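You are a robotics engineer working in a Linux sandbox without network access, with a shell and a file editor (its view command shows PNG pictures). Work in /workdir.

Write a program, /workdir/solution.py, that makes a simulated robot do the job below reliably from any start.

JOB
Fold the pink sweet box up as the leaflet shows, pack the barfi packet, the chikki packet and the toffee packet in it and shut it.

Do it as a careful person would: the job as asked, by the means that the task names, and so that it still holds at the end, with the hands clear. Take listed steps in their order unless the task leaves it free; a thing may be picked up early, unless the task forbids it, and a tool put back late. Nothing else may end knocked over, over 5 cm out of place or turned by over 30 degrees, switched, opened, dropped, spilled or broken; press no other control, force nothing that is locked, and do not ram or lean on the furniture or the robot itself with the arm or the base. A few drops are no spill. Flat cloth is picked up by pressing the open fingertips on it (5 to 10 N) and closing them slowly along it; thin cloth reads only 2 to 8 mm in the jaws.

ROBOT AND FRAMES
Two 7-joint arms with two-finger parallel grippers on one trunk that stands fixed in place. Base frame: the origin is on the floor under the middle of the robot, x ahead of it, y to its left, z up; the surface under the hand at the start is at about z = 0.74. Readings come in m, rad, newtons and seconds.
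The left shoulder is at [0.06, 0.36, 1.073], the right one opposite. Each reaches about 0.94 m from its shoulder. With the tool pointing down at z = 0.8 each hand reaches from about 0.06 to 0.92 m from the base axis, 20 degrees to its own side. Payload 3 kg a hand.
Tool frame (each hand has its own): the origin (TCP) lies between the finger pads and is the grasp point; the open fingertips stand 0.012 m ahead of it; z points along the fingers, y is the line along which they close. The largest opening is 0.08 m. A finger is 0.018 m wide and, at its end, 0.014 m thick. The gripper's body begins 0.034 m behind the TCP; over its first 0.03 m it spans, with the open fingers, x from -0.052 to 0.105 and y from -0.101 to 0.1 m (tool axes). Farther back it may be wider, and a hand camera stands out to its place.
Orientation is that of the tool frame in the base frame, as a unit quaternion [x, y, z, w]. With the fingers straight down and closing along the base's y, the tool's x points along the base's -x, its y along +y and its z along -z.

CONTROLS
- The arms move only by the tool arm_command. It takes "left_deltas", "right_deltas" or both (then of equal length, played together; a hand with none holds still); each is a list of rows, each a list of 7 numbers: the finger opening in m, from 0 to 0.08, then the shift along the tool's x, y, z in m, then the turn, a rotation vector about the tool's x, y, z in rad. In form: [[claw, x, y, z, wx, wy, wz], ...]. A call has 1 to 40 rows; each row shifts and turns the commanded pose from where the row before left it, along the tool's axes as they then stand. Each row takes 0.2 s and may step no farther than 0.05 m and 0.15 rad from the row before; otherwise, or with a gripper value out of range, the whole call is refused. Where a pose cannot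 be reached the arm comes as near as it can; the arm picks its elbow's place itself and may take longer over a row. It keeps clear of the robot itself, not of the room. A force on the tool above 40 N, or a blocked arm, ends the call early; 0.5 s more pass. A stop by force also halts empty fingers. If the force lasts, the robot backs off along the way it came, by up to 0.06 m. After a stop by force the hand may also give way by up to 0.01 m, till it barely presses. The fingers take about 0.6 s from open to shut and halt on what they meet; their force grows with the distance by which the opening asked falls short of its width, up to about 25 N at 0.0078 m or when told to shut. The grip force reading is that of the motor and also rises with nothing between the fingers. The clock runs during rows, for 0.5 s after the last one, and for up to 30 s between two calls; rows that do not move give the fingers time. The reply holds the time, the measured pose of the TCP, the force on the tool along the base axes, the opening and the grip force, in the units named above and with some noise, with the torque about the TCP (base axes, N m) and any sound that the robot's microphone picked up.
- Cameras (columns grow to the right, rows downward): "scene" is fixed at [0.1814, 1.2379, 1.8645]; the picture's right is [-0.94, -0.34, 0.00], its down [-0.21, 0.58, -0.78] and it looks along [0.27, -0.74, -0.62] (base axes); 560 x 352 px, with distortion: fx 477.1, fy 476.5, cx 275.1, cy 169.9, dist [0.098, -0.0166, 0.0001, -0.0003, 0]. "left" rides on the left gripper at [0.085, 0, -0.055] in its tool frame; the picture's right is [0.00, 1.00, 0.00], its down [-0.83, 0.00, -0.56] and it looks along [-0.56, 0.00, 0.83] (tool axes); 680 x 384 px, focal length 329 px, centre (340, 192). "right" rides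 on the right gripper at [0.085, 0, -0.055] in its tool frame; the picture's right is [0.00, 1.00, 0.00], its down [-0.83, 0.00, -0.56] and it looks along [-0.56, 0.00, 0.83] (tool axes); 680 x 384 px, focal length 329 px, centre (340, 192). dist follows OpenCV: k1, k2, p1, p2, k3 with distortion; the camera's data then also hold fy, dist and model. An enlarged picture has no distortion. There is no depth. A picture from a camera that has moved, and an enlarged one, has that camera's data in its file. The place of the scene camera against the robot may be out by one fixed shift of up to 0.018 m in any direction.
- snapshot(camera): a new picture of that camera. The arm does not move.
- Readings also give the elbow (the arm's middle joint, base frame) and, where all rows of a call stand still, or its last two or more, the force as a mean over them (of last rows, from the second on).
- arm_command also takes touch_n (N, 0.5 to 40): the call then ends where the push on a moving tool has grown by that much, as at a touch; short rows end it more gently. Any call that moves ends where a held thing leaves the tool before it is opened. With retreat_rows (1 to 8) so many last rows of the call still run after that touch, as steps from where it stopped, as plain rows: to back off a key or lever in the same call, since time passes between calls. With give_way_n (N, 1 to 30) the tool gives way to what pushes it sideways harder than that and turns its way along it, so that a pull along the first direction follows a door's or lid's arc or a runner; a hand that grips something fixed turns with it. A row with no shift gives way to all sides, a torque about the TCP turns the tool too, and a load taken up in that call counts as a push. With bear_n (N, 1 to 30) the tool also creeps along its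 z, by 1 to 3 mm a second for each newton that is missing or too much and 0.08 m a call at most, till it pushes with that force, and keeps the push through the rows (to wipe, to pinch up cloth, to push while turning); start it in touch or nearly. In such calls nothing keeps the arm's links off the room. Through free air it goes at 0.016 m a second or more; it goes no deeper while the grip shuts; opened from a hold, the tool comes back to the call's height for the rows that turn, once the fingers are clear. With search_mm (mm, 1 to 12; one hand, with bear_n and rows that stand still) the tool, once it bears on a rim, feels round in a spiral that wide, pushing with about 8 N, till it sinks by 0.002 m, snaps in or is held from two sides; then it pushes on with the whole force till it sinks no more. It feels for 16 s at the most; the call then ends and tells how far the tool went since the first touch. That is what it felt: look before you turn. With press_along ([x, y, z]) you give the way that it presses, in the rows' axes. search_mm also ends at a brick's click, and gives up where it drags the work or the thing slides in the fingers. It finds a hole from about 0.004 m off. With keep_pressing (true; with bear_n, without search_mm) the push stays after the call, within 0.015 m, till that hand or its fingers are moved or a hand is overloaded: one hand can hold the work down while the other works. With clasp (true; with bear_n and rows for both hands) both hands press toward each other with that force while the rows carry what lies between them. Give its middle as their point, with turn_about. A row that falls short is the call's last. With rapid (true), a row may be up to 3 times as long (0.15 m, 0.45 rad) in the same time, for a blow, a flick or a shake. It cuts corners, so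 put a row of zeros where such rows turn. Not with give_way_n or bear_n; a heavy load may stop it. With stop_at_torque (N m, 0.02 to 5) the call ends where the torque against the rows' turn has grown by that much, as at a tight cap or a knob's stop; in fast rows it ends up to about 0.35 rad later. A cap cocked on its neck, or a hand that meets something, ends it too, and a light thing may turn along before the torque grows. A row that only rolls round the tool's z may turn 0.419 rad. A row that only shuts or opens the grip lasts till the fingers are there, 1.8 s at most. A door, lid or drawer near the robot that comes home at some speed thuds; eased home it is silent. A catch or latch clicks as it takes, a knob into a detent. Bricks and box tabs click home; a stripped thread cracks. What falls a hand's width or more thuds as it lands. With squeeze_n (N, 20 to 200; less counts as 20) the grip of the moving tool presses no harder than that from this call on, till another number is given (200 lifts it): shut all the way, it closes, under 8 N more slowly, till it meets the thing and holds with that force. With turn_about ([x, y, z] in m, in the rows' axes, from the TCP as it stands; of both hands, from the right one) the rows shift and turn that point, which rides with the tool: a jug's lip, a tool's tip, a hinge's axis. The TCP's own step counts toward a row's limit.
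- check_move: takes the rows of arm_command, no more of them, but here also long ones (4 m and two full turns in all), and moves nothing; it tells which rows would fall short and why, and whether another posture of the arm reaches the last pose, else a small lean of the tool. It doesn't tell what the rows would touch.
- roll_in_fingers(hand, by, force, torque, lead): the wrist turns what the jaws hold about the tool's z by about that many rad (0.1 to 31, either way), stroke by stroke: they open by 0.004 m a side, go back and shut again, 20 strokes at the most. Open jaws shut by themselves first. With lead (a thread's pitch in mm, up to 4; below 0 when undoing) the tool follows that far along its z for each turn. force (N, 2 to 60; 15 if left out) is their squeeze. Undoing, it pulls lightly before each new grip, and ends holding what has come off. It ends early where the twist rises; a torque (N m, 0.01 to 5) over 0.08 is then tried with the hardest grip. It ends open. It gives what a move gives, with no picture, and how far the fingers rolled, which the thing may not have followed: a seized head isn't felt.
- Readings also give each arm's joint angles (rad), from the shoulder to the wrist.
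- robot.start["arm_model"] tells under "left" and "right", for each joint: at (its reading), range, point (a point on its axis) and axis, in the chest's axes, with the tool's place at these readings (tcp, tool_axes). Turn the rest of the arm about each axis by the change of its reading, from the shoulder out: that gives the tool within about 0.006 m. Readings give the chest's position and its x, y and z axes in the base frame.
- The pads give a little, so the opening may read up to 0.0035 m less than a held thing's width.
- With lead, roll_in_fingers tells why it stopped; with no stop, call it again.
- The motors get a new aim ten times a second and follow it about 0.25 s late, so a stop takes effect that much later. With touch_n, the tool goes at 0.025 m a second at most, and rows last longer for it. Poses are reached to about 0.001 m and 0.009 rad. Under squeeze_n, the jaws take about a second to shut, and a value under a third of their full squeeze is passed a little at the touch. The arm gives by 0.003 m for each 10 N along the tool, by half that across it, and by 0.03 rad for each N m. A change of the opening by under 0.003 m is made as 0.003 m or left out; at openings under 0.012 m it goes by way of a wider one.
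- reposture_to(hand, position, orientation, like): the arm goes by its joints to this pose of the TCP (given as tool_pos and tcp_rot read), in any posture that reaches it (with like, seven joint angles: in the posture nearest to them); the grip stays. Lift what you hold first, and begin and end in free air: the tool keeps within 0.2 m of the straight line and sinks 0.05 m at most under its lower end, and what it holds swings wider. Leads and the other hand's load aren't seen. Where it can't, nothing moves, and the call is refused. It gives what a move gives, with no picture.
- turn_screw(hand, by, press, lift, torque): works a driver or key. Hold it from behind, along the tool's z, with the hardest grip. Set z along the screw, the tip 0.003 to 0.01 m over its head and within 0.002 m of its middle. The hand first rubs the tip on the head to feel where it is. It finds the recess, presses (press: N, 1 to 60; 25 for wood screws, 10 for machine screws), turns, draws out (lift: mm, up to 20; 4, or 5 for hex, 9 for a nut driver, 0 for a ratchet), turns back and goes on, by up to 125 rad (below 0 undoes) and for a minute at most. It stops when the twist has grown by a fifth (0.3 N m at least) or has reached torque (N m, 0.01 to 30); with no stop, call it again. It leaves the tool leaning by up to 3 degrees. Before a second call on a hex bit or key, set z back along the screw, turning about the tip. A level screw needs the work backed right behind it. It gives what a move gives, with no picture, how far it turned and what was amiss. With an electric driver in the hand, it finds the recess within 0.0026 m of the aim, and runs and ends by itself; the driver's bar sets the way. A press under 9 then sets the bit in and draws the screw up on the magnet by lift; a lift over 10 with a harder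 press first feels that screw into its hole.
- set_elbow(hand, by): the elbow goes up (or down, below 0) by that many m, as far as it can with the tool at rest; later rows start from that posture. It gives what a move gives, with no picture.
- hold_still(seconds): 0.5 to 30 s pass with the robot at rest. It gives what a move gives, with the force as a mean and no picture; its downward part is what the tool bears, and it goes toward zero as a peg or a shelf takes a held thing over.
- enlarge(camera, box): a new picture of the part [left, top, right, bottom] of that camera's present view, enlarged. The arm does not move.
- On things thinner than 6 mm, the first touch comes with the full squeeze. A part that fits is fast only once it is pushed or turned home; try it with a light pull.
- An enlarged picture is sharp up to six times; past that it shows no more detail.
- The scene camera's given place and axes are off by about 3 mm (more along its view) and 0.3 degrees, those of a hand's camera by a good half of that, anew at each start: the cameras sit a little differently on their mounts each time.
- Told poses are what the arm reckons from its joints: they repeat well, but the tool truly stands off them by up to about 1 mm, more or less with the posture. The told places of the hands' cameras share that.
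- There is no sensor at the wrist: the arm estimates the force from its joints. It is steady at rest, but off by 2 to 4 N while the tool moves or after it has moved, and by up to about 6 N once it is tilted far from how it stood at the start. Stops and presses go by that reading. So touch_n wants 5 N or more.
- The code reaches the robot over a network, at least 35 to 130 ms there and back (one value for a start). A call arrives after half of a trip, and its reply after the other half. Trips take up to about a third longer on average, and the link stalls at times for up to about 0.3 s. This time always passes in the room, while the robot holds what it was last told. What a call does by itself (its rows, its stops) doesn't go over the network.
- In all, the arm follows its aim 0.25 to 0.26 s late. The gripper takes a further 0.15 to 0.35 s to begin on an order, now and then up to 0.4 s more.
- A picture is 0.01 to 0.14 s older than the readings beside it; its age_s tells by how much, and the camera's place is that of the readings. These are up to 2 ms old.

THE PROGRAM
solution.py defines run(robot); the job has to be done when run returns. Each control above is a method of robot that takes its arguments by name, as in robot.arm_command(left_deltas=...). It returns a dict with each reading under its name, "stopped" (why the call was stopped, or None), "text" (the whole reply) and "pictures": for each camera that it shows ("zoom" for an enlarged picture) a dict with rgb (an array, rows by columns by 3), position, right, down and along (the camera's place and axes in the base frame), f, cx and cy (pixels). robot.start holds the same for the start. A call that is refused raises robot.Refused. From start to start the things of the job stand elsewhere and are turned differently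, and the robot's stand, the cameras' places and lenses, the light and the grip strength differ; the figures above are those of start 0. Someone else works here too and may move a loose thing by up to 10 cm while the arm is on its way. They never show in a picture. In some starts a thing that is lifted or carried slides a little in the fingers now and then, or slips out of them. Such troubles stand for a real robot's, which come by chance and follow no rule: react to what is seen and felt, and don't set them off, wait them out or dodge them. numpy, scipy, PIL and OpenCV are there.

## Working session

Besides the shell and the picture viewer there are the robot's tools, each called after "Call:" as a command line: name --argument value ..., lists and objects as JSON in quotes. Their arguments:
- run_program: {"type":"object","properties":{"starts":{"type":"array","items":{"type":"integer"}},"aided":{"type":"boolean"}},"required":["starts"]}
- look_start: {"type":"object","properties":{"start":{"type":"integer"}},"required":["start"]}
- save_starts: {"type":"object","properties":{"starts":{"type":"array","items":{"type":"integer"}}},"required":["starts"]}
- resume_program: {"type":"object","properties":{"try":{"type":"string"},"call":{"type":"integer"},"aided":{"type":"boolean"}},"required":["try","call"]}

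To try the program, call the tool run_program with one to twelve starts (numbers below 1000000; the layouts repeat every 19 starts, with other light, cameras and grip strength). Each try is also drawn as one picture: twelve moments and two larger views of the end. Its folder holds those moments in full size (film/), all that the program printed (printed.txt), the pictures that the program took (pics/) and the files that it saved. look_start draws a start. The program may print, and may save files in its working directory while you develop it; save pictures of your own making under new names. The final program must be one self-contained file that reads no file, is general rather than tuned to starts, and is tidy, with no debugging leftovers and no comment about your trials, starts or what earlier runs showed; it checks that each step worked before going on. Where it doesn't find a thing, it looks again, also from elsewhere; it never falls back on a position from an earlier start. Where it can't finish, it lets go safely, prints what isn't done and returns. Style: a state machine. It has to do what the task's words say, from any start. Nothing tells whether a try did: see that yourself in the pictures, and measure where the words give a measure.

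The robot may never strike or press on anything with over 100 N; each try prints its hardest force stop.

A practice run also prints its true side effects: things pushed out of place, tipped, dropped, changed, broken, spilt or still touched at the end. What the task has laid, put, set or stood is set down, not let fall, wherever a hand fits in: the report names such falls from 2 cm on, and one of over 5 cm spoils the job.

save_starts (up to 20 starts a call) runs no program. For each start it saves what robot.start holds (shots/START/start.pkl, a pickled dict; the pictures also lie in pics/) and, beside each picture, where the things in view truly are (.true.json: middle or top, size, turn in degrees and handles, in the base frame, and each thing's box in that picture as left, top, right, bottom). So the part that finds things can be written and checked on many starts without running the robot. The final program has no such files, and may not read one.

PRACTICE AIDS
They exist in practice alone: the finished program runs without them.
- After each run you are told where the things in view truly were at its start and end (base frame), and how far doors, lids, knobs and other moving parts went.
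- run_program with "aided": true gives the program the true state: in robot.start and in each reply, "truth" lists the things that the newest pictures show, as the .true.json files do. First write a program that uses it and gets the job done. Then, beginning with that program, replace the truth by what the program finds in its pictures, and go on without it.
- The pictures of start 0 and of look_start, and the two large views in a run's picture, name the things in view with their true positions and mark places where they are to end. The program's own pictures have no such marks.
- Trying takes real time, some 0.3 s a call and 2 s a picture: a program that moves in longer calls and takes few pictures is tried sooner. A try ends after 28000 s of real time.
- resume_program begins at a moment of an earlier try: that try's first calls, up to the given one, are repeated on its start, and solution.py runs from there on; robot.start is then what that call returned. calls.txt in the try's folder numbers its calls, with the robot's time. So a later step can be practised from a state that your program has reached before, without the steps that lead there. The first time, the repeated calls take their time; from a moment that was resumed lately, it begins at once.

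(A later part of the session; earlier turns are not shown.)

Call:
run_program --starts '[0,1,9,4]' --aided true

```text
start 0: the program ran to its end; ended at 855 s after 519 calls; force stops 0; side effects: none; picture: runs/038_start0/film.png
truly, at the start (base frame, m): pink sweet box middle [0.569, 0.142, 0.741], turned -101.0 degrees; barfi packet middle [0.665, -0.184, 0.758], turned 156.0 degrees; pink sweet box inside top [0.573, 0.141, 0.743], turned -101.0 degrees; chikki packet middle [0.631, -0.262, 0.758], turned 156.0 degrees; toffee packet middle [0.596, -0.34, 0.758], turned 156.0 degrees; pink sweet box back wall middle [0.657, 0.125, 0.741], turned to -0.0 degrees (shut 90.0, open 0.0); pink sweet box left back ear middle [0.677, 0.237, 0.741], turned to 0.0 degrees (shut 90.0, open 0.0); pink sweet box left outer wall middle [0.593, 0.269, 0.741], turned to -0.0 degrees (shut 90.0, open 0.0); pink sweet box lid middle [0.744, 0.109, 0.741], turned to -0.0 degrees (shut 90.0, open 0.0); pink sweet box left lid wing middle [0.763, 0.215, 0.741], turned to 0.0 degrees (shut 90.0, open 0.0); pink sweet box left wall top middle [0.6, 0.307, 0.741], turned to 0.0 degrees (shut 90.0, open 0.0); pink sweet box front wall middle [0.481, 0.158, 0.741], turned to 0.0 degrees (shut 90.0, open 0.0); pink sweet box right back ear middle [0.635, 0.014, 0.741], turned to 0.0 degrees (shut 90.0, open 0.0); pink sweet box left front ear middle [0.504, 0.27, 0.741], turned to -0.0 degrees (shut 90.0, open 0.0); pink sweet box left inner wall middle [0.607, 0.344, 0.741], turned to 0.0 degrees (shut 90.0, open 0.0); pink sweet box right outer wall middle [0.545, 0.015, 0.741], turned to -0.0 degrees (shut 90.0, open 0.0)
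truly, at the end (base frame, m): pink sweet box middle [0.558, 0.165, 0.741], turned -90.0 degrees; barfi packet middle [0.566, 0.162, 0.751], turned 89.0 degrees; chikki packet middle [0.563, 0.167, 0.767], turned 90.0 degrees; toffee packet middle [0.565, 0.167, 0.783], turned 90.0 degrees; pink sweet box left lid wing middle [0.65, 0.246, 0.858], turned to 90.6 degrees (shut 90.0, open 0.0); pink sweet box right lid wing middle [0.65, 0.083, 0.858], turned to 90.4 degrees (shut 90.0, open 0.0); pink sweet box left wall top middle [0.558, 0.255, 0.813], turned to 84.8 degrees (shut 90.0, open 0.0); pink sweet box right wall top middle [0.558, 0.074, 0.813], turned to 88.7 degrees (shut 90.0, open 0.0); pink sweet box left outer wall middle [0.558, 0.258, 0.777], turned to 89.6 degrees (shut 90.0, open 0.0); pink sweet box right outer wall middle [0.558, 0.071, 0.777], turned to 89.6 degrees (shut 90.0, open 0.0); pink sweet box left inner wall middle [0.558, 0.251, 0.778], turned to 94.5 degrees (shut 90.0, open 0.0); pink sweet box left back ear middle [0.588, 0.255, 0.776], turned to 89.5 degrees (shut 90.0, open 0.0); pink sweet box right inner wall middle [0.558, 0.078, 0.778], turned to 90.8 degrees (shut 90.0, open 0.0); pink sweet box right back ear middle [0.588, 0.075, 0.776], turned to 89.5 degrees (shut 90.0, open 0.0); pink sweet box left front ear middle [0.527, 0.255, 0.776], turned to 89.5 degrees (shut 90.0, open 0.0); pink sweet box right front ear middle [0.527, 0.075, 0.776], turned to 89.5 degrees (shut 90.0, open 0.0)
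truly, parts that move: pink sweet box back wall turns from 90 (shut) to 0 (open) degrees: -0 at the start, -0 to 141.7 on the way, 89.1 at the end; pink sweet box left back ear turns from 90 (shut) to 0 (open) degrees: 0 at the start, -11.6 to 147.3 on the way, 89.5 at the end; pink sweet box left outer wall turns from 90 (shut) to 0 (open) degrees: -0 at the start, -0 to 90.3 on the way, 89.6 at the end; pink sweet box lid turns from 90 (shut) to 0 (open) degrees: -0 at the start, -107.4 to 8.8 on the way, -64.8 at the end; pink sweet box left lid wing turns from 90 (shut) to 0 (open) degrees: 0 at the start, -0.9 to 153.9 on the way, 90.6 at the end; pink sweet box left wall top turns from 90 (shut) to 0 (open) degrees: 0 at the start, 0 to 85.8 on the way, 84.8 at the end; pink sweet box front wall turns from 90 (shut) to 0 (open) degrees: 0 at the start, 0 to 140.8 on the way, 89.2 at the end; pink sweet box right back ear turns from 90 (shut) to 0 (open) degrees: 0 at the start, -11.6 to 149 on the way, 89.5 at the end
shut the lid: the fingers did not get round the front wall
shut the lid: the fingers did not get round the front wall
shut the lid: the fingers did not get round the front wall
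Not done: shut the lid and what follows.

start 1: the program ran to its end; ended at 88 s after 57 calls; force stops 0; side effects: none; picture: runs/038_start1/film.png
truly, at the start (base frame, m): pink sweet box middle [0.513, 0.113, 0.741], turned -117.0 degrees; barfi packet middle [0.475, -0.241, 0.758], turned -129.0 degrees; pink sweet box inside top [0.517, 0.112, 0.743], turned -117.0 degrees; chikki packet middle [0.541, -0.295, 0.758], turned -129.0 degrees; toffee packet middle [0.607, -0.348, 0.758], turned -129.0 degrees; sweets board middle [0.541, -0.295, 0.745], turned -129.0 degrees; pink sweet box back wall middle [0.593, 0.073, 0.741], turned to -0.0 degrees (shut 90.0, open 0.0); pink sweet box left back ear middle [0.643, 0.175, 0.741], turned to 0.0 degrees (shut 90.0, open 0.0); pink sweet box left outer wall middle [0.572, 0.228, 0.741], turned to -0.0 degrees (shut 90.0, open 0.0); pink sweet box left wall top middle [0.589, 0.263, 0.741], turned to 0.0 degrees (shut 90.0, open 0.0); pink sweet box lid middle [0.671, 0.033, 0.741], turned to -0.0 degrees (shut 90.0, open 0.0); pink sweet box left lid wing middle [0.72, 0.13, 0.741], turned to 0.0 degrees (shut 90.0, open 0.0); pink sweet box front wall middle [0.434, 0.154, 0.741], turned to 0.0 degrees (shut 90.0, open 0.0); pink sweet box left front ear middle [0.486, 0.255, 0.741], turned to -0.0 degrees (shut 90.0, open 0.0); pink sweet box right back ear middle [0.54, -0.028, 0.741], turned to 0.0 degrees (shut 90.0, open 0.0); pink sweet box left inner wall middle [0.606, 0.297, 0.741], turned to 0.0 degrees (shut 90.0, open 0.0)
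truly, at the end (base frame, m): pink sweet box middle [0.513, 0.113, 0.741], turned -117.0 degrees; barfi packet middle [0.475, -0.241, 0.758], turned -129.0 degrees; pink sweet box inside top [0.517, 0.112, 0.743], turned -117.0 degrees; chikki packet middle [0.541, -0.295, 0.758], turned -129.0 degrees; toffee packet middle [0.607, -0.348, 0.758], turned -129.0 degrees; pink sweet box right back ear middle [0.54, -0.028, 0.741], turned to 0.0 degrees (shut 90.0, open 0.0); pink sweet box left front ear middle [0.486, 0.255, 0.741], turned to -0.0 degrees (shut 90.0, open 0.0); pink sweet box left inner wall middle [0.606, 0.297, 0.741], turned to 0.0 degrees (shut 90.0, open 0.0); pink sweet box left wall top middle [0.589, 0.263, 0.741], turned to 0.0 degrees (shut 90.0, open 0.0); pink sweet box right lid wing middle [0.622, -0.063, 0.741], turned to 0.0 degrees (shut 90.0, open 0.0); pink sweet box right wall top middle [0.437, -0.036, 0.741], turned to 0.0 degrees (shut 90.0, open 0.0); pink sweet box left outer wall middle [0.572, 0.228, 0.741], turned to -0.0 degrees (shut 90.0, open 0.0); pink sweet box right inner wall middle [0.42, -0.07, 0.741], turned to 0.0 degrees (shut 90.0, open 0.0); pink sweet box right outer wall middle [0.455, -0.002, 0.741], turned to -0.0 degrees (shut 90.0, open 0.0); pink sweet box back wall middle [0.593, 0.073, 0.741], turned to -0.0 degrees (shut 90.0, open 0.0); pink sweet box lid middle [0.671, 0.033, 0.741], turned to -0.0 degrees (shut 90.0, open 0.0)
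truly, parts that move: pink sweet box back wall turns from 90 (shut) to 0 (open) degrees: -0 at the start, -0 to -0 on the way, -0 at the end; pink sweet box left back ear turns from 90 (shut) to 0 (open) degrees: 0 at the start, 0 to 0 on the way, 0 at the end; pink sweet box left outer wall turns from 90 (shut) to 0 (open) degrees: -0 at the start, -0 to -0 on the way, -0 at the end; pink sweet box left wall top turns from 90 (shut) to 0 (open) degrees: 0 at the start, 0 to 0 on the way, 0 at the end; pink sweet box lid turns from 90 (shut) to 0 (open) degrees: -0 at the start, -0 to -0 on the way, -0 at the end; pink sweet box left lid wing turns from 90 (shut) to 0 (open) degrees: 0 at the start, 0 to 0 on the way, 0 at the end; pink sweet box front wall turns from 90 (shut) to 0 (open) degrees: 0 at the start, 0 to 0 on the way, 0 at the end; pink sweet box left front ear turns from 90 (shut) to 0 (open) degrees: -0 at the start, -0 to -0 on the way, -0 at the end
Not done: calibrate the cameras and what follows.

start 9: the program ran to its end; ended at 644 s after 355 calls; force stops 0; side effects: none; picture: runs/038_start9/film.png
truly, at the start (base frame, m): pink sweet box middle [0.506, 0.162, 0.741], turned -46.0 degrees; barfi packet middle [0.426, -0.218, 0.758], turned -147.0 degrees; pink sweet box inside top [0.509, 0.165, 0.743], turned -46.0 degrees; chikki packet middle [0.472, -0.29, 0.758], turned -147.0 degrees; toffee packet middle [0.518, -0.361, 0.758], turned -147.0 degrees; sweets board middle [0.472, -0.29, 0.745], turned -147.0 degrees; sweet box leaflet middle [0.84, 0.029, 0.873], turned -99.0 degrees; pink sweet box right back ear middle [0.649, 0.141, 0.741], turned to 0.0 degrees (shut 90.0, open 0.0); pink sweet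 box right outer wall middle [0.596, 0.069, 0.741], turned to -0.0 degrees (shut 90.0, open 0.0); pink sweet box right lid wing middle [0.709, 0.207, 0.741], turned to 0.0 degrees (shut 90.0, open 0.0); pink sweet box right wall top middle [0.623, 0.041, 0.741], turned to 0.0 degrees (shut 90.0, open 0.0); pink sweet box right inner wall middle [0.649, 0.013, 0.741], turned to 0.0 degrees (shut 90.0, open 0.0); pink sweet box back wall middle [0.571, 0.224, 0.741], turned to -0.0 degrees (shut 90.0, open 0.0); pink sweet box lid middle [0.635, 0.285, 0.741], turned to -0.0 degrees (shut 90.0, open 0.0); pink sweet box right front ear middle [0.522, 0.019, 0.741], turned to -0.0 degrees (shut 90.0, open 0.0); pink sweet box front wall middle [0.442, 0.1, 0.741], turned to 0.0 degrees (shut 90.0, open 0.0)
truly, at the end (base frame, m): pink sweet box middle [0.585, 0.176, 0.742], turned -90.0 degrees; pink sweet box inside top [0.589, 0.176, 0.743], turned -90.0 degrees; chikki packet middle [0.472, -0.29, 0.758], turned -147.0 degrees; toffee packet middle [0.518, -0.361, 0.758], turned -147.0 degrees; pink sweet box right lid wing middle [0.665, 0.068, 0.862], turned to -1.3 degrees (shut 90.0, open 0.0); pink sweet box left lid wing middle [0.664, 0.284, 0.862], turned to 1.3 degrees (shut 90.0, open 0.0); pink sweet box tuck flap middle [0.681, 0.176, 0.945], turned to 0.7 degrees (shut 90.0, open 0.0); pink sweet box left inner wall middle [0.585, 0.377, 0.76], turned to 24.8 degrees (shut 90.0, open 0.0); pink sweet box right back ear middle [0.623, 0.085, 0.78], turned to 86.9 degrees (shut 90.0, open 0.0); pink sweet box left back ear middle [0.623, 0.268, 0.78], turned to 85.5 degrees (shut 90.0, open 0.0); pink sweet box right front ear middle [0.55, 0.079,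 0.778], turned to 72.6 degrees (shut 90.0, open 0.0); pink sweet box left front ear middle [0.548, 0.277, 0.778], turned to 61.7 degrees (shut 90.0, open 0.0); pink sweet box right inner wall middle [0.585, -0.03, 0.742], turned to 0.2 degrees (shut 90.0, open 0.0); pink sweet box right wall top middle [0.585, 0.008, 0.742], turned to -0.2 degrees (shut 90.0, open 0.0); pink sweet box left wall top middle [0.585, 0.344, 0.742], turned to 5.9 degrees (shut 90.0, open 0.0); pink sweet box lid middle [0.665, 0.176, 0.862], turned to 0.9 degrees (shut 90.0, open 0.0)
truly, parts that move: pink sweet box right back ear turns from 90 (shut) to 0 (open) degrees: 0 at the start, -12.7 to 149.6 on the way, 86.9 at the end; pink sweet box right outer wall turns from 90 (shut) to 0 (open) degrees: -0 at the start, -0 to 1.1 on the way, 0.3 at the end; pink sweet box right lid wing turns from 90 (shut) to 0 (open) degrees: 0 at the start, -1.5 to 0.2 on the way, -1.3 at the end; pink sweet box right wall top turns from 90 (shut) to 0 (open) degrees: 0 at the start, -0.3 to 0 on the way, -0.2 at the end; pink sweet box right inner wall turns from 90 (shut) to 0 (open) degrees: 0 at the start, -0.1 to 0.3 on the way, 0.2 at the end; pink sweet box back wall turns from 90 (shut) to 0 (open) degrees: -0 at the start, -0 to 142.3 on the way, 77.4 at the end; pink sweet box lid turns from 90 (shut) to 0 (open) degrees: -0 at the start, -0.6 to 9 on the way, 0.9 at the end; pink sweet box right front ear turns from 90 (shut) to 0 (open) degrees: -0 at the start, -11.9 to 123.3 on the way, 72.6 at the end
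Not done: roll the left wall and what follows.

start 4: the program ran to its end; ended at 599 s after 345 calls; force stops 0; side effects: none; picture: runs/038_start4/film.png
truly, at the start (base frame, m): pink sweet box middle [0.425, 0.073, 0.741], turned -80.0 degrees; barfi packet middle [0.611, -0.385, 0.758], turned 11.0 degrees; pink sweet box inside top [0.429, 0.074, 0.743], turned -80.0 degrees; chikki packet middle [0.595, -0.302, 0.758], turned 11.0 degrees; toffee packet middle [0.579, -0.218, 0.758], turned 11.0 degrees; pink sweet box back wall middle [0.513, 0.089, 0.741], turned to -0.0 degrees (shut 90.0, open 0.0); pink sweet box right back ear middle [0.532, -0.024, 0.741], turned to 0.0 degrees (shut 90.0, open 0.0); pink sweet box lid middle [0.6, 0.104, 0.741], turned to -0.0 degrees (shut 90.0, open 0.0); pink sweet box right outer wall middle [0.448, -0.054, 0.741], turned to -0.0 degrees (shut 90.0, open 0.0); pink sweet box left back ear middle [0.492, 0.201, 0.741], turned to 0.0 degrees (shut 90.0, open 0.0); pink sweet box front wall middle [0.337, 0.057, 0.741], turned to 0.0 degrees (shut 90.0, open 0.0); pink sweet box left outer wall middle [0.402, 0.2, 0.741], turned to -0.0 degrees (shut 90.0, open 0.0); pink sweet box right lid wing middle [0.618, -0.003, 0.741], turned to 0.0 degrees (shut 90.0, open 0.0); pink sweet box right wall top middle [0.454, -0.092, 0.741], turned to 0.0 degrees (shut 90.0, open 0.0); pink sweet box right front ear middle [0.358, -0.054, 0.741], turned to -0.0 degrees (shut 90.0, open 0.0); pink sweet box left lid wing middle [0.58, 0.211, 0.741], turned to 0.0 degrees (shut 90.0, open 0.0)
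truly, at the end (base frame, m): pink sweet box middle [0.583, 0.178, 0.741], turned -90.0 degrees; barfi packet middle [0.611, -0.385, 0.758], turned 11.0 degrees; pink sweet box inside top [0.587, 0.178, 0.743], turned -90.0 degrees; chikki packet middle [0.595, -0.302, 0.758], turned 11.0 degrees; toffee packet middle [0.579, -0.218, 0.758], turned 11.0 degrees; pink sweet box left lid wing middle [0.657, 0.286, 0.863], turned to 1.4 degrees (shut 90.0, open 0.0); pink sweet box right lid wing middle [0.658, 0.069, 0.863], turned to -1.3 degrees (shut 90.0, open 0.0); pink sweet box left inner wall middle [0.583, 0.283, 0.817], turned to 70.6 degrees (shut 90.0, open 0.0); pink sweet box left wall top middle [0.583, 0.315, 0.801], turned to 35.6 degrees (shut 90.0, open 0.0); pink sweet box tuck flap middle [0.671, 0.178, 0.946], turned to 0.7 degrees (shut 90.0, open 0.0); pink sweet box left outer wall middle [0.583, 0.293, 0.769], turned to 51.4 degrees (shut 90.0, open 0.0); pink sweet box left back ear middle [0.62, 0.269, 0.779], turned to 86.3 degrees (shut 90.0, open 0.0); pink sweet box right back ear middle [0.62, 0.086, 0.779], turned to 85.2 degrees (shut 90.0, open 0.0); pink sweet box right front ear middle [0.548, 0.081, 0.778], turned to 73.1 degrees (shut 90.0, open 0.0); pink sweet box left front ear middle [0.549, 0.269, 0.778], turned to 86.6 degrees (shut 90.0, open 0.0); pink sweet box right inner wall middle [0.583, -0.029, 0.742], turned to 0.2 degrees (shut 90.0, open 0.0)
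truly, parts that move: pink sweet box back wall turns from 90 (shut) to 0 (open) degrees: -0 at the start, -0 to 139.8 on the way, 80.2 at the end; pink sweet box right back ear turns from 90 (shut) to 0 (open) degrees: 0 at the start, -7.5 to 145.3 on the way, 85.2 at the end; pink sweet box lid turns from 90 (shut) to 0 (open) degrees: -0 at the start, -0.2 to 9.3 on the way, 0.6 at the end; pink sweet box right outer wall turns from 90 (shut) to 0 (open) degrees: -0 at the start, -0 to 2.2 on the way, 0.1 at the end; pink sweet box left back ear turns from 90 (shut) to 0 (open) degrees: 0 at the start, -7.5 to 148.4 on the way, 86.3 at the end; pink sweet box front wall turns from 90 (shut) to 0 (open) degrees: 0 at the start, 0 to 140.6 on the way, 83 at the end; pink sweet box left outer wall turns from 90 (shut) to 0 (open) degrees: -0 at the start, -0 to 90.4 on the way, 51.4 at the end; pink sweet box right lid wing turns from 90 (shut) to 0 (open) degrees: 0 at the start, -1.5 to 0 on the way, -1.3 at the end
Not done: roll the left wall and what follows.
```

```bash
cd /workdir; sed -n '/== fold the back wall/,$p' runs/038_start0/log.txt | cut -c1-220; echo; head -12 runs/038_start1/log.txt | cut -c1-250
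```

```text
== fold the back wall #81 t=144
  look#83l 0.91 at [533.2 177.7] 0.1 true[-0.3 -0.3] 0.1 B=45 rw=3/0 
  look#92l 0.92 at [531.8 177.1] -0.1 true[ 0.1 -0.3] 0.1 B=45 
  look#101l 0.94 at [530.9 177.6] 0.2 true[ 0.3 -0.5] -0.0 B=82 
== fold the right back ear #101 t=192
  look#106r 0.95 at [530.4 177.7] 0.1 ? B=82 rbe=-1 
  look#109r 0.96 at [530.4 177.9] 0.1 true[ 0.4 -1.1] 0.1 B=82 
  look#120r 0.94 at [584.8 266.5] -0.0 true[-0.1 -0.6] 0.2 B=80 
  look#131r 0.93 at [584.6 266.6] 0.0 true[ 0.2 -0.7] 0.1 B=68 rbe=90 
== fold the right front ear #131 t=244
  look#133r 0.93 at [584.5 266.6] 0.0 true[ 0.3 -0.7] 0.1 B=68 rfe=-1 
  look#136r 0.93 at [584.6 266.7] 0.0 true[ 0.4 -0.8] 0.1 B=68 
  look#145r 0.92 at [585.1 267.2] -0.1 true[-0.1 -1.2] 0.2 B=68 rfe=90/88 
== fold the left back ear #145 t=271
  look#152l 0.94 at [584.6 266.4] 0.1 ? B=68 lbe=-2 
  look#155l 0.93 at [584.7 265.9] 0.1 true[ 0.2 -0.1] 0.0 B=68 
  look#166l 0.93 at [584.8 180.8] -0.1 true[-0. -1.] -0.1 B=68 rfe=84/88 
  look#177l 0.94 at [584.8 180.4] 0.1 true[-0.3 -0.4] 0.0 B=69 lbe=90 rfe=85/88 
== fold the left front ear #177 t=326
  look#179l 0.95 at [584.8 180.6] 0.1 true[-0.2 -0.6] -0.0 B=69 lfe=-1 rfe=85/88 
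  look#182l 0.94 at [585.  180.3] 0.1 true[-0.2 -0.3] -0.1 B=69 rfe=85/88 
  look#191l 0.92 at [585.  180.8] 0.2 true[-0.3 -0.7] -0.1 B=69 lfe=89 
== straighten the back wall #191 t=353
  look#193l 0.93 at [585.  180.4] 0.2 true[-0.3 -0.4] -0.1 B=69 rfe=85/88 
  look#196l 0.93 at [585.  180.4] 0.2 true[-0.3 -0.3] -0.1 B=69 rfe=85/88 
  look#201l 0.92 at [584.3 180.2] 0.2 true[ 0.5 -0.1] -0.1 B=83 rfe=85/88 
== roll the left wall #201 t=365
  look#203l 0.92 at [584.7 180.7] 0.3 true[ 0.1 -0.7] -0.1 B=83 lo=0 lt=0 li=0 rfe=85/88 
  look#206l 0.93 at [584.7 180.5] 0.2 true[ 0.  -0.5] -0.1 B=83 rfe=85/88 
   >> #233 heard: click, click
  look#238l 0.87 at [585.1 180.7] -0.0 true[ 0.  -0.6] 0.0 B=88 lo=90 lt=90 li=90 rfe=84/88 
== roll the right wall #238 t=423
  look#245r 0.93 at [584.7 181.7] -0.2 true[ 0.4 -2.7] 0.2 B=88 lt=90/85 li=90/94 ro=0 rt=0 ri=0 
  look#248r 0.91 at [584.7 181.1] -0.1 true[ 0.2 -2.2] 0.2 B=88 lt=90/85 li=90/94 
  look#258r 0.91 at [583.9 265.6] -0.3 true[ 0.5 -2.5] 0.1 B=88 lt=90/85 li=90/94 
  look#290r 0.81 at [584.9 266.3] -0.1 true[ 0.2 -3.2] 0.1 B=89 lt=90/85 li=90/94 ro=50 rt=50 ri=50 
  look#293r 0.81 at [585.1 266.6] -0.1 true[-0.  -3.4] -0.0 B=89 lt=90/85 li=90/94 
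   >> #317 heard: click, click
  look#325r 0.84 at [585.  266.8] 0.3 true[ 0.1 -1.4] -0.1 B=90 lt=90/85 li=90/94 lw=-1/1 ro=90 rt=90 ri=90 
== fold the right wing #325 t=555
  look#327r 0.87 at [584.4 266.9] 0.3 true[ 0.7 -1.8] -0.2 B=90 lt=90/85 li=90/94 lw=-2/1 rw=-2 
  look#335r 0.87 at [558.2 164.8] -0.9 true[-0.3 -1.8] 0.8 B=90 lt=90/85 li=90/94 lw=-1/1 
   >> #337 right hand out of reach, approached as far as the arm can: row 1
   >> #339 right hand out of reach, approached as far as the arm can: row 1
   >> #341 right hand out of reach, approached as far as the arm can: row 1
   >> #343 right hand out of reach, approached as far as the arm can: row 1
  look#350r 0.85 at [558.2 165.6] -0.2 true[-0.2 -1.6] 0.1 B=91 lt=90/85 li=90/94 rw=92 
== fold the left wing #350 t=594
  look#357l 0.90 at [558.1 164.2] -0.2 true[-0.1 -0.5] 0.2 B=92 lt=90/85 li=90/94 lw=1 
  look#360l 0.88 at [558.8 164.3] 0.3 true[-0.8 -0.4] -0.3 B=91 lt=90/85 
  look#366l 0.78 at [559.1 165.2] 0.1 true[-0.2 -0.4] 0.0 B=91 li=90/94 
   >> #368 left hand out of reach, approached as far as the arm can: row 1
   >> #370 left hand out of reach, approached as far as the arm can: row 1
   >> #372 left hand out of reach, approached as far as the arm can: row 1
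   >> #374 left hand out of reach, approached as far as the arm can: row 1
  look#381l 0.79 at [558.9 165. ] -0.1 true[ 0.  -0.2] 0.1 B=91 li=90/94 lw=92 
== fold the flap #381 t=644
  look#383l 0.77 at [559.5 165.3] 0.2 true[-0.4 -0.4] -0.2 B=91 T=-0 li=90/94 
  look#386l 0.77 at [558.7 165.2] -0.1 true[ 0.2 -0.2] 0.2 B=91 li=90/94 rw=93/90 
  look#396l 0.87 at [559.6 165.5] -0.1 true[-0.5 -0.7] -0.0 B=91 L=-66 T=70 lt=90/85 li=90/94 
== pack the barfi packet #396 t=673
  fit#405 barfi 1.00 [ 667.5 -183.4  759.6  156.1] (array([ 2.5,  0.6, -6.4]), np.float64(0.1), 0)
  fit#407 barfi 1.00 [ 665.1 -184.6  761.7  156.1] (array([ 0.1, -0.6, -4.3]), np.float64(0.1), 0)
  fit#409 barfi 0.81 [ 666.  -185.1  761.8  156.1] (array([ 1. , -1.1, -4.2]), np.float64(0.1), 0)
  look#417l 0.90 at [558.8 165.4] 0.1 true[ 0.2 -0.5] -0.1 B=91 L=-65 lt=90/85 li=90/94 
  look#425l 0.91 at [557.9 165.3] 0.0 true[ 0.  -0.4] 0.0 B=89 L=-64 lt=90/85 
  fit#427 barfi 0.89 [566.9 161.9 754.2  88.4] (array([ 0.9, -0.1, -4.8]), np.float64(-0.6), 0)
== pack the chikki packet #427 t=718
  fit#431 chikki 1.00 [ 632.  -262.2  762.5  156.1] (array([ 1. , -0.2, -3.5]), np.float64(0.1), 0)
  fit#433 chikki 0.86 [ 630.8 -262.3  762.3  156.1] (array([-0.2, -0.3, -3.7]), np.float64(0.1), 0)
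  fit#435 chikki 1.00 [ 632.6 -263.7  762.9  156.1] (array([ 1.6, -1.7, -3.1]), np.float64(0.1), 0)
  look#443l 0.92 at [557.8 165.9] -0.0 true[ 0.2 -1.1] -0.0 B=89 L=-64 lt=90/85 li=90/94 
  look#451l 0.90 at [557.9 165.6] -0.0 true[ 0.1 -0.7] 0.1 B=89 L=-64 lt=90/85 li=90/94 
  fit#453 chikki 0.77 [563.4 166.9 775.4  90.5] (array([0.4, 0.9, 0.4]), np.float64(0.5), 0)
== pack the toffee packet #453 t=759
  fit#457 toffee 1.00 [ 596.8 -339.8  763.2  156.2] (array([ 0.8,  0.2, -2.8]), np.float64(0.2), 0)
  fit#459 toffee 1.00 [ 596.7 -340.6  762.8  156.1] (array([ 0.7, -0.6, -3.2]), np.float64(0.1), 0)
  fit#461 toffee 1.00 [ 598.3 -341.1  763.9  156.2] (array([ 2.3, -1.1, -2.1]), np.float64(0.2), 0)
  look#469l 0.91 at [557.9 165.2] -0.0 true[ 0.1 -0.5] -0.0 B=89 L=-64 lt=90/85 li=90/94 
  look#477l 0.91 at [558.  165.2] -0.0 true[ 0.1 -0.2] 0.1 B=89 L=-65 lt=90/85 li=90/94 
  fit#479 toffee 0.97 [564.9 165.  789.4  90.1] (array([ 0.9,  0. , -1.6]), np.float64(0.1), 0)
== shut the lid #479 t=801
  look#481l 0.87 at [557.8 165.3] -0.1 true[ 0.4 -0.3] 0.1 B=89 L=-65 lbe=93/90 lt=90/85 li=90/94 
  look#485l 0.87 at [558.  165.3] 0.0 true[-0.1 -0.4] 0.0 B=89 L=-65 lt=90/85 li=90/94 
!! shut the lid: the fingers did not get round the front wall
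  look#493l 0.89 at [558.  165.2] -0.0 true[ 0.  -0.5] 0.0 B=89 L=-65 lbe=93/90 lt=90/85 li=90/94 
  look#497l 0.87 at [558.  165.3] 0.0 true[-0.1 -0.4] 0.1 B=89 L=-65 lt=90/85 li=90/94 
!! shut the lid: the fingers did not get round the front wall
  look#505l 0.90 at [558.  165.2] -0.0 true[ 0.  -0.5] 0.0 B=89 L=-65 lbe=93/90 lt=90/85 li=90/94 
  look#509l 0.88 at [558.  165.3] 0.0 true[-0.2 -0.4] -0.0 B=90 L=-65 lt=90/85 li=90/94 
!! shut the lid: the fingers did not get round the front wall
  look#517l 0.91 at [557.9 165.2] -0.0 true[ 0.1 -0.5] 0.0 B=89 L=-65 lbe=93/90 lt=90/85 li=90/94 
!! Not done: shut the lid and what follows.

== find the blank #0 t=0
  look#3l 0.85 at [509.8 115.2] -26.9 true[ 3.7 -0.2] 0.0 F=3/0 B=4/-0 lfe=4/-0 lbe=4/0 rbe=5/0 3.2s
== calibrate the cameras #3 t=2
  look#13r 0.80 at [513.5 111.8] -27.1 true[-1.   1.3] 0.2 F=5/0 B=4/-0 lfe=4/-0 rbe=4/0 
  calib z 740.0 true[ 0.3 -0.4] 0.0 [-0.51, 1.21, 1.36, 0.17, 0.03, -0.0] [-0.01, 0.64, 1.51, 0.07, -0.0, -0.01] [np.float64(0.87), np.float64(0.63), np.float64(0.82), np.float64(0.78)]
  look#16l 0.90 at [514.2 118.2] -27.1 true[ 1.3 -4.7] 0.2 lfe=3/-0 rbe=3/0 
  look#26r 0.82 at [513.4 111.6] -27.1 true[-1.   1.5] 0.2 B=4/-0 L=-3/-0 lfe=3/-0 rbe=4/0 
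  calib z 740.0 true[ 0.1 -0.2] 0.0 [-0.54, 1.23, 1.57, 0.17, 0.03, -0.0] [-0.08, 0.55, 1.52, 0.06, 0.0, -0.0] [np.float64(0.91), np.float64(0.65), np.float64(0.83), np.float64(0.8)]
  look#29l 0.90 at [514.4 118.3] -27.0 true[ 1.2 -4.9] 0.1 lfe=3/-0 rbe=3/0 
  look#39r 0.81 at [513.4 111.9] -27.0 true[-0.8  1.3] 0.1 B=3/-0 lfe=3/-0 rbe=4/0 
  calib z 740.0 true[ 0.2 -0.7] 0.0 [-0.52, 1.22, 1.75, 0.17, 0.03, -0.0] [-0.12, 0.73, 1.59, 0.07, 0.01, -0.01] [np.float64(0.9), np.float64(0.67), np.float64(0.82), np.float64(0.81)]
  look#42l 0.91 at [514.4 117.9] -27.1 true[ 1.  -4.6] 0.2 lfe=3/-0 lbe=3/0 rbe=3/0 
```

```bash
cd /workdir && ls -l --time-style=full-iso runs/038_start*/{log.txt,film.png} solution.py | cut -c24-; sed -n '/== fold the right back ear/,$p' runs/038_start9/log.txt | cut -c1-200 | head -42; echo;  sed -n '/== fold the right back ear/,$p' runs/038_start4/log.txt | cut -c1-200 | head -42
```

```text
t 1545191 1970-01-01 00:00:00.000000000 +0000 runs/038_start0/film.png
t    7960 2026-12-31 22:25:29.275326095 +0000 runs/038_start0/log.txt
t 1544579 1970-01-01 00:00:00.000000000 +0000 runs/038_start1/film.png
t    1613 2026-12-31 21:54:47.483238046 +0000 runs/038_start1/log.txt
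t 1549065 1970-01-01 00:00:00.000000000 +0000 runs/038_start4/film.png
t    4928 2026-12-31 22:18:43.123306679 +0000 runs/038_start4/log.txt
t 1539595 1970-01-01 00:00:00.000000000 +0000 runs/038_start9/film.png
t    4348 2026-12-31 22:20:33.583311960 +0000 runs/038_start9/log.txt
t   68056 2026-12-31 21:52:48.389377027 +0000 solution.py
== fold the right back ear #99 t=204
  look#104r 0.95 at [430.3 178.3] 0.5 true[ 1.7 -1.7] 0.1 B=82 rbe=-2 
  look#107r 0.92 at [430.8 178.7] 0.5 true[ 1.3 -2.1] -0.1 B=82 
  look#117r 0.91 at [583.6 266.8] 0.5 true[ 1.6 -2. ] -0.2 B=78 
   >> #125 right hand out of reach, approached as far as the arm can: row 12 (row 12: the arm would meet the other arm; short by 0.011 m and 0.0 rad)
  look#128r 0.89 at [583.3 267.1] 0.5 true[ 1.7 -2.2] -0.3 B=70 rbe=90/87 
== fold the right front ear #128 t=258
  look#130r 0.91 at [583.7 267.3] 0.4 true[ 1.2 -2.4] -0.2 B=70 rfe=-1 rbe=90/87 
  look#134r 0.90 at [584.  267.5] 0.4 true[ 0.9 -2.6] -0.2 B=70 
   >> #136 right hand out of reach, approached as far as the arm can: row 16 (row 16: the arm would meet the other arm; short by 0.003 m and 0.0 rad)
  look#143r 0.90 at [584. 267.] 0.3 true[ 0.8 -2.1] -0.1 B=70 rfe=75/73 rbe=91/87 
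== fold the left back ear #143 t=288
  look#150l 0.92 at [584.4 265.6] 0.5 ? B=70 lbe=-2 
  look#153l 0.88 at [584.2 265.8] 0.5 true[ 0.1 -1.2] 0.1 B=70 
  look#164l 0.89 at [584.3 180.1] 0.1 true[-0.1 -1.1] -0.1 B=70 
  look#175l 0.89 at [584.9 180.1] 0.2 true[-0.2 -1.2] -0.2 B=71 lbe=88/86 
== fold the left front ear #175 t=343
  look#177l 0.89 at [585.  179.8] 0.2 true[-0.1 -0.8] -0.2 B=71 lfe=-1 
  look#180l 0.90 at [584.8 180.2] 0.2 true[ 0.  -1.2] -0.2 B=71 
   >> #182 left hand out of reach, approached as far as the arm can: row 16 (row 16: the arm would meet the other arm; short by 0.006 m and 0.0 rad)
  look#189l 0.90 at [585.2 180.5] 0.2 true[-0.2 -1.5] -0.2 B=71 lfe=63 lbe=88/86 
== straighten the back wall #189 t=374
  look#191l 0.89 at [585.3 179.7] 0.2 true[-0.3 -0.7] -0.2 B=71 
  look#194l 0.88 at [585.2 179.9] 0.2 true[-0.1 -0.9] -0.2 B=71 lbe=88/86 
  look#199l 0.89 at [585.4 179.5] 0.3 true[-0.2 -0.7] -0.3 B=84 lbe=88/86 
== roll the left wall #199 t=386
  look#201l 0.89 at [585.5 179.6] 0.3 true[-0.4 -0.7] -0.3 B=83 lo=0 lt=0 li=0 rfe=70/73 
  look#204l 0.89 at [585.4 179.5] 0.2 true[-0.3 -0.6] -0.2 B=83 
   >> #210 the left forearm leant on something, up to 4 N
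  look#237l 0.85 at [585.7 179.4] 0.1 true[-0.  -1.4] -0.2 B=81 lo=2 lt=2 li=2 
  look#242l 0.85 at [585.5 178.9] 0.2 true[-0.1 -1.1] -0.1 B=81 
   >> #248 the left forearm leant on something, up to 6 N
   >> #249 the left forearm leant on something, up to 7 N
  look#275l 0.89 at [586.4 179.5] -0.0 true[-0.3 -1.6] 0.0 B=80 lo=8/-0 lt=8 li=8 
  look#278l 0.89 at [586.2 179.4] 0.1 true[-0.1 -1.6] -0.1 B=80 lo=8/-0 
   >> #284 the left forearm leant on something, up to 6 N
   >> #285 the left forearm leant on something, up to 8 N
  look#311l 0.82 at [585.5 179.1] 0.1 true[-0.3 -1.4] -0.1 B=79 lo=2 lt=2 li=2 
  look#315l 0.84 at [585.4 178.7] 0.2 true[-0.2 -1.1] -0.2 B=79 
  look#348l 0.82 at [584.7 178. ] 0.2 true[ 0.1 -1.9] -0.2 B=79 lo=2 lt=2 li=2 
!! Not done: roll the left wall and what follows.

== fold the right back ear #100 t=192
  look#105r 0.94 at [431.1 175.8] 0.6 ? B=80 rbe=-1 
  look#108r 0.91 at [431.1 175.7] 0.6 true[-0.3  0.4] 0.1 B=80 
  look#118r 0.93 at [584.8 266.9] 0.3 true[-0.   0.6] 0.1 B=78 
   >> #126 right hand out of reach, approached as far as the arm can: row 12 (row 12: the arm would meet the other arm; short by 0.007 m and 0.0 rad)
   >> #127 right hand out of reach, approached as far as the arm can: row 1 (row 1: the arm would meet the other arm; short by 0.006 m and 0.105 rad)
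   >> #128 right hand out of reach, approached as far as the arm can: row 1 (row 1: the arm would meet the other arm; short by 0.015 m and 0.122 rad)
  look#129r 0.91 at [586.3 267.3] 0.1 true[-1.5  0.3] 0.2 B=69 rbe=85 
== fold the right front ear #129 t=245
   >> #130 right hand out of reach, approached as far as the arm can: row 1 (row 1: the arm would meet the other arm; short by 0.015 m and 0.122 rad)
  look#131r 0.91 at [586.3 267.2] 0.1 true[-1.5  0.3] 0.2 B=69 rfe=-1 
   >> #133 right hand out of reach, approached as far as the arm can: row 1 (row 1: the arm would meet the other arm; short by 0.015 m and 0.122 rad)
  look#134r 0.91 at [586.2 267.2] 0.0 true[-1.5  0.2] 0.3 B=70 
   >> #136 right hand out of reach, approached as far as the arm can: row 17 (row 17: the arm would meet the other arm; short by 0.005 m and 0.0 rad)
  look#143r 0.94 at [585.3 268. ] 0.1 true[-0.7 -0.3] 0.2 B=69 rfe=75 rbe=88/85 
== fold the left back ear #143 t=274
  look#150l 0.90 at [584.3 266.5] 0.1 ? B=69 lbe=-3 
  look#153l 0.87 at [584.4 265.8] 0.2 true[-0.4  1.2] -0.0 B=69 
  look#163l 0.89 at [584.9 179.4] -0.2 true[-0.9  0.6] 0.2 B=69 
   >> #171 left hand out of reach, approached as far as the arm can: row 5 (row 5: the arm would meet the other arm; short by 0.007 m and 0.0 rad)
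  look#174l 0.90 at [585.  179.8] -0.1 true[-1.1  0.2] 0.1 B=69 lbe=89 rfe=71/73 rbe=83/85 
== fold the left front ear #174 t=325
  look#176l 0.90 at [584.9 180. ] -0.0 true[-1.   0.1] 0.0 B=69 lfe=-1 rbe=82/85 
  look#179l 0.90 at [584.9 180. ] -0.0 true[-1.   0.1] 0.0 B=69 rbe=82/85 
  look#188l 0.88 at [585.  179.4] -0.1 true[-1.1  0.7] 0.0 B=69 lfe=87 rfe=70/73 rbe=83/85 
== straighten the back wall #188 t=355
  look#190l 0.88 at [585.  179.5] -0.1 true[-1.1  0.6] 0.1 B=69 rfe=70/73 
  look#194l 0.88 at [585.  179.5] -0.0 true[-1.1  0.6] 0.0 B=69 rfe=70/73 rbe=83/85 
  look#199l 0.89 at [584.6 179.5] 0.1 true[-0.8  0.6] 0.0 B=82 rfe=70/73 rbe=82/85 
== roll the left wall #199 t=367
  look#201l 0.89 at [584.7 179.4] -0.0 true[-0.9  0.7] 0.1 B=82 lo=2 lt=2 li=2 rfe=70/73 rbe=82/85 
  look#205l 0.88 at [584.9 179.3] -0.1 true[-1.1  0.7] 0.1 B=82 rfe=70/73 rbe=82/85 
  look#236l 0.88 at [584.6 180. ] -0.0 true[-1.1  0.1] -0.1 B=81 lo=50 lt=50 li=50 rfe=70/73 rbe=82/85 
  look#239l 0.87 at [584.  180.1] -0.1 true[-0.7 -0. ] 0.1 B=81 rfe=70/73 rbe=83/85 
  look#269l 0.83 at [585.3 178.7] -0.0 true[-1.1  0.7] -0.1 B=81 lo=50 lt=50 li=50 rfe=70/73 
  look#274l 0.84 at [584.9 178.8] -0.0 true[-0.7  0.6] -0.1 B=81 
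  look#304l 0.83 at [584.7 177.2] 0.0 true[-1.   1.9] -0.1 B=81 lo=50 lt=50 li=50 rfe=70/73 
  look#307l 0.82 at [584.7 178.3] 0.1 true[-1.   0.8] -0.1 B=81 rfe=69/73 
  look#338l 0.81 at [584.8 177.9] -0.0 true[-0.8  1.1] 0.0 B=81 lo=50 lt=50 li=50 rfe=70/73 
!! Not done: roll the left wall and what follows.
```

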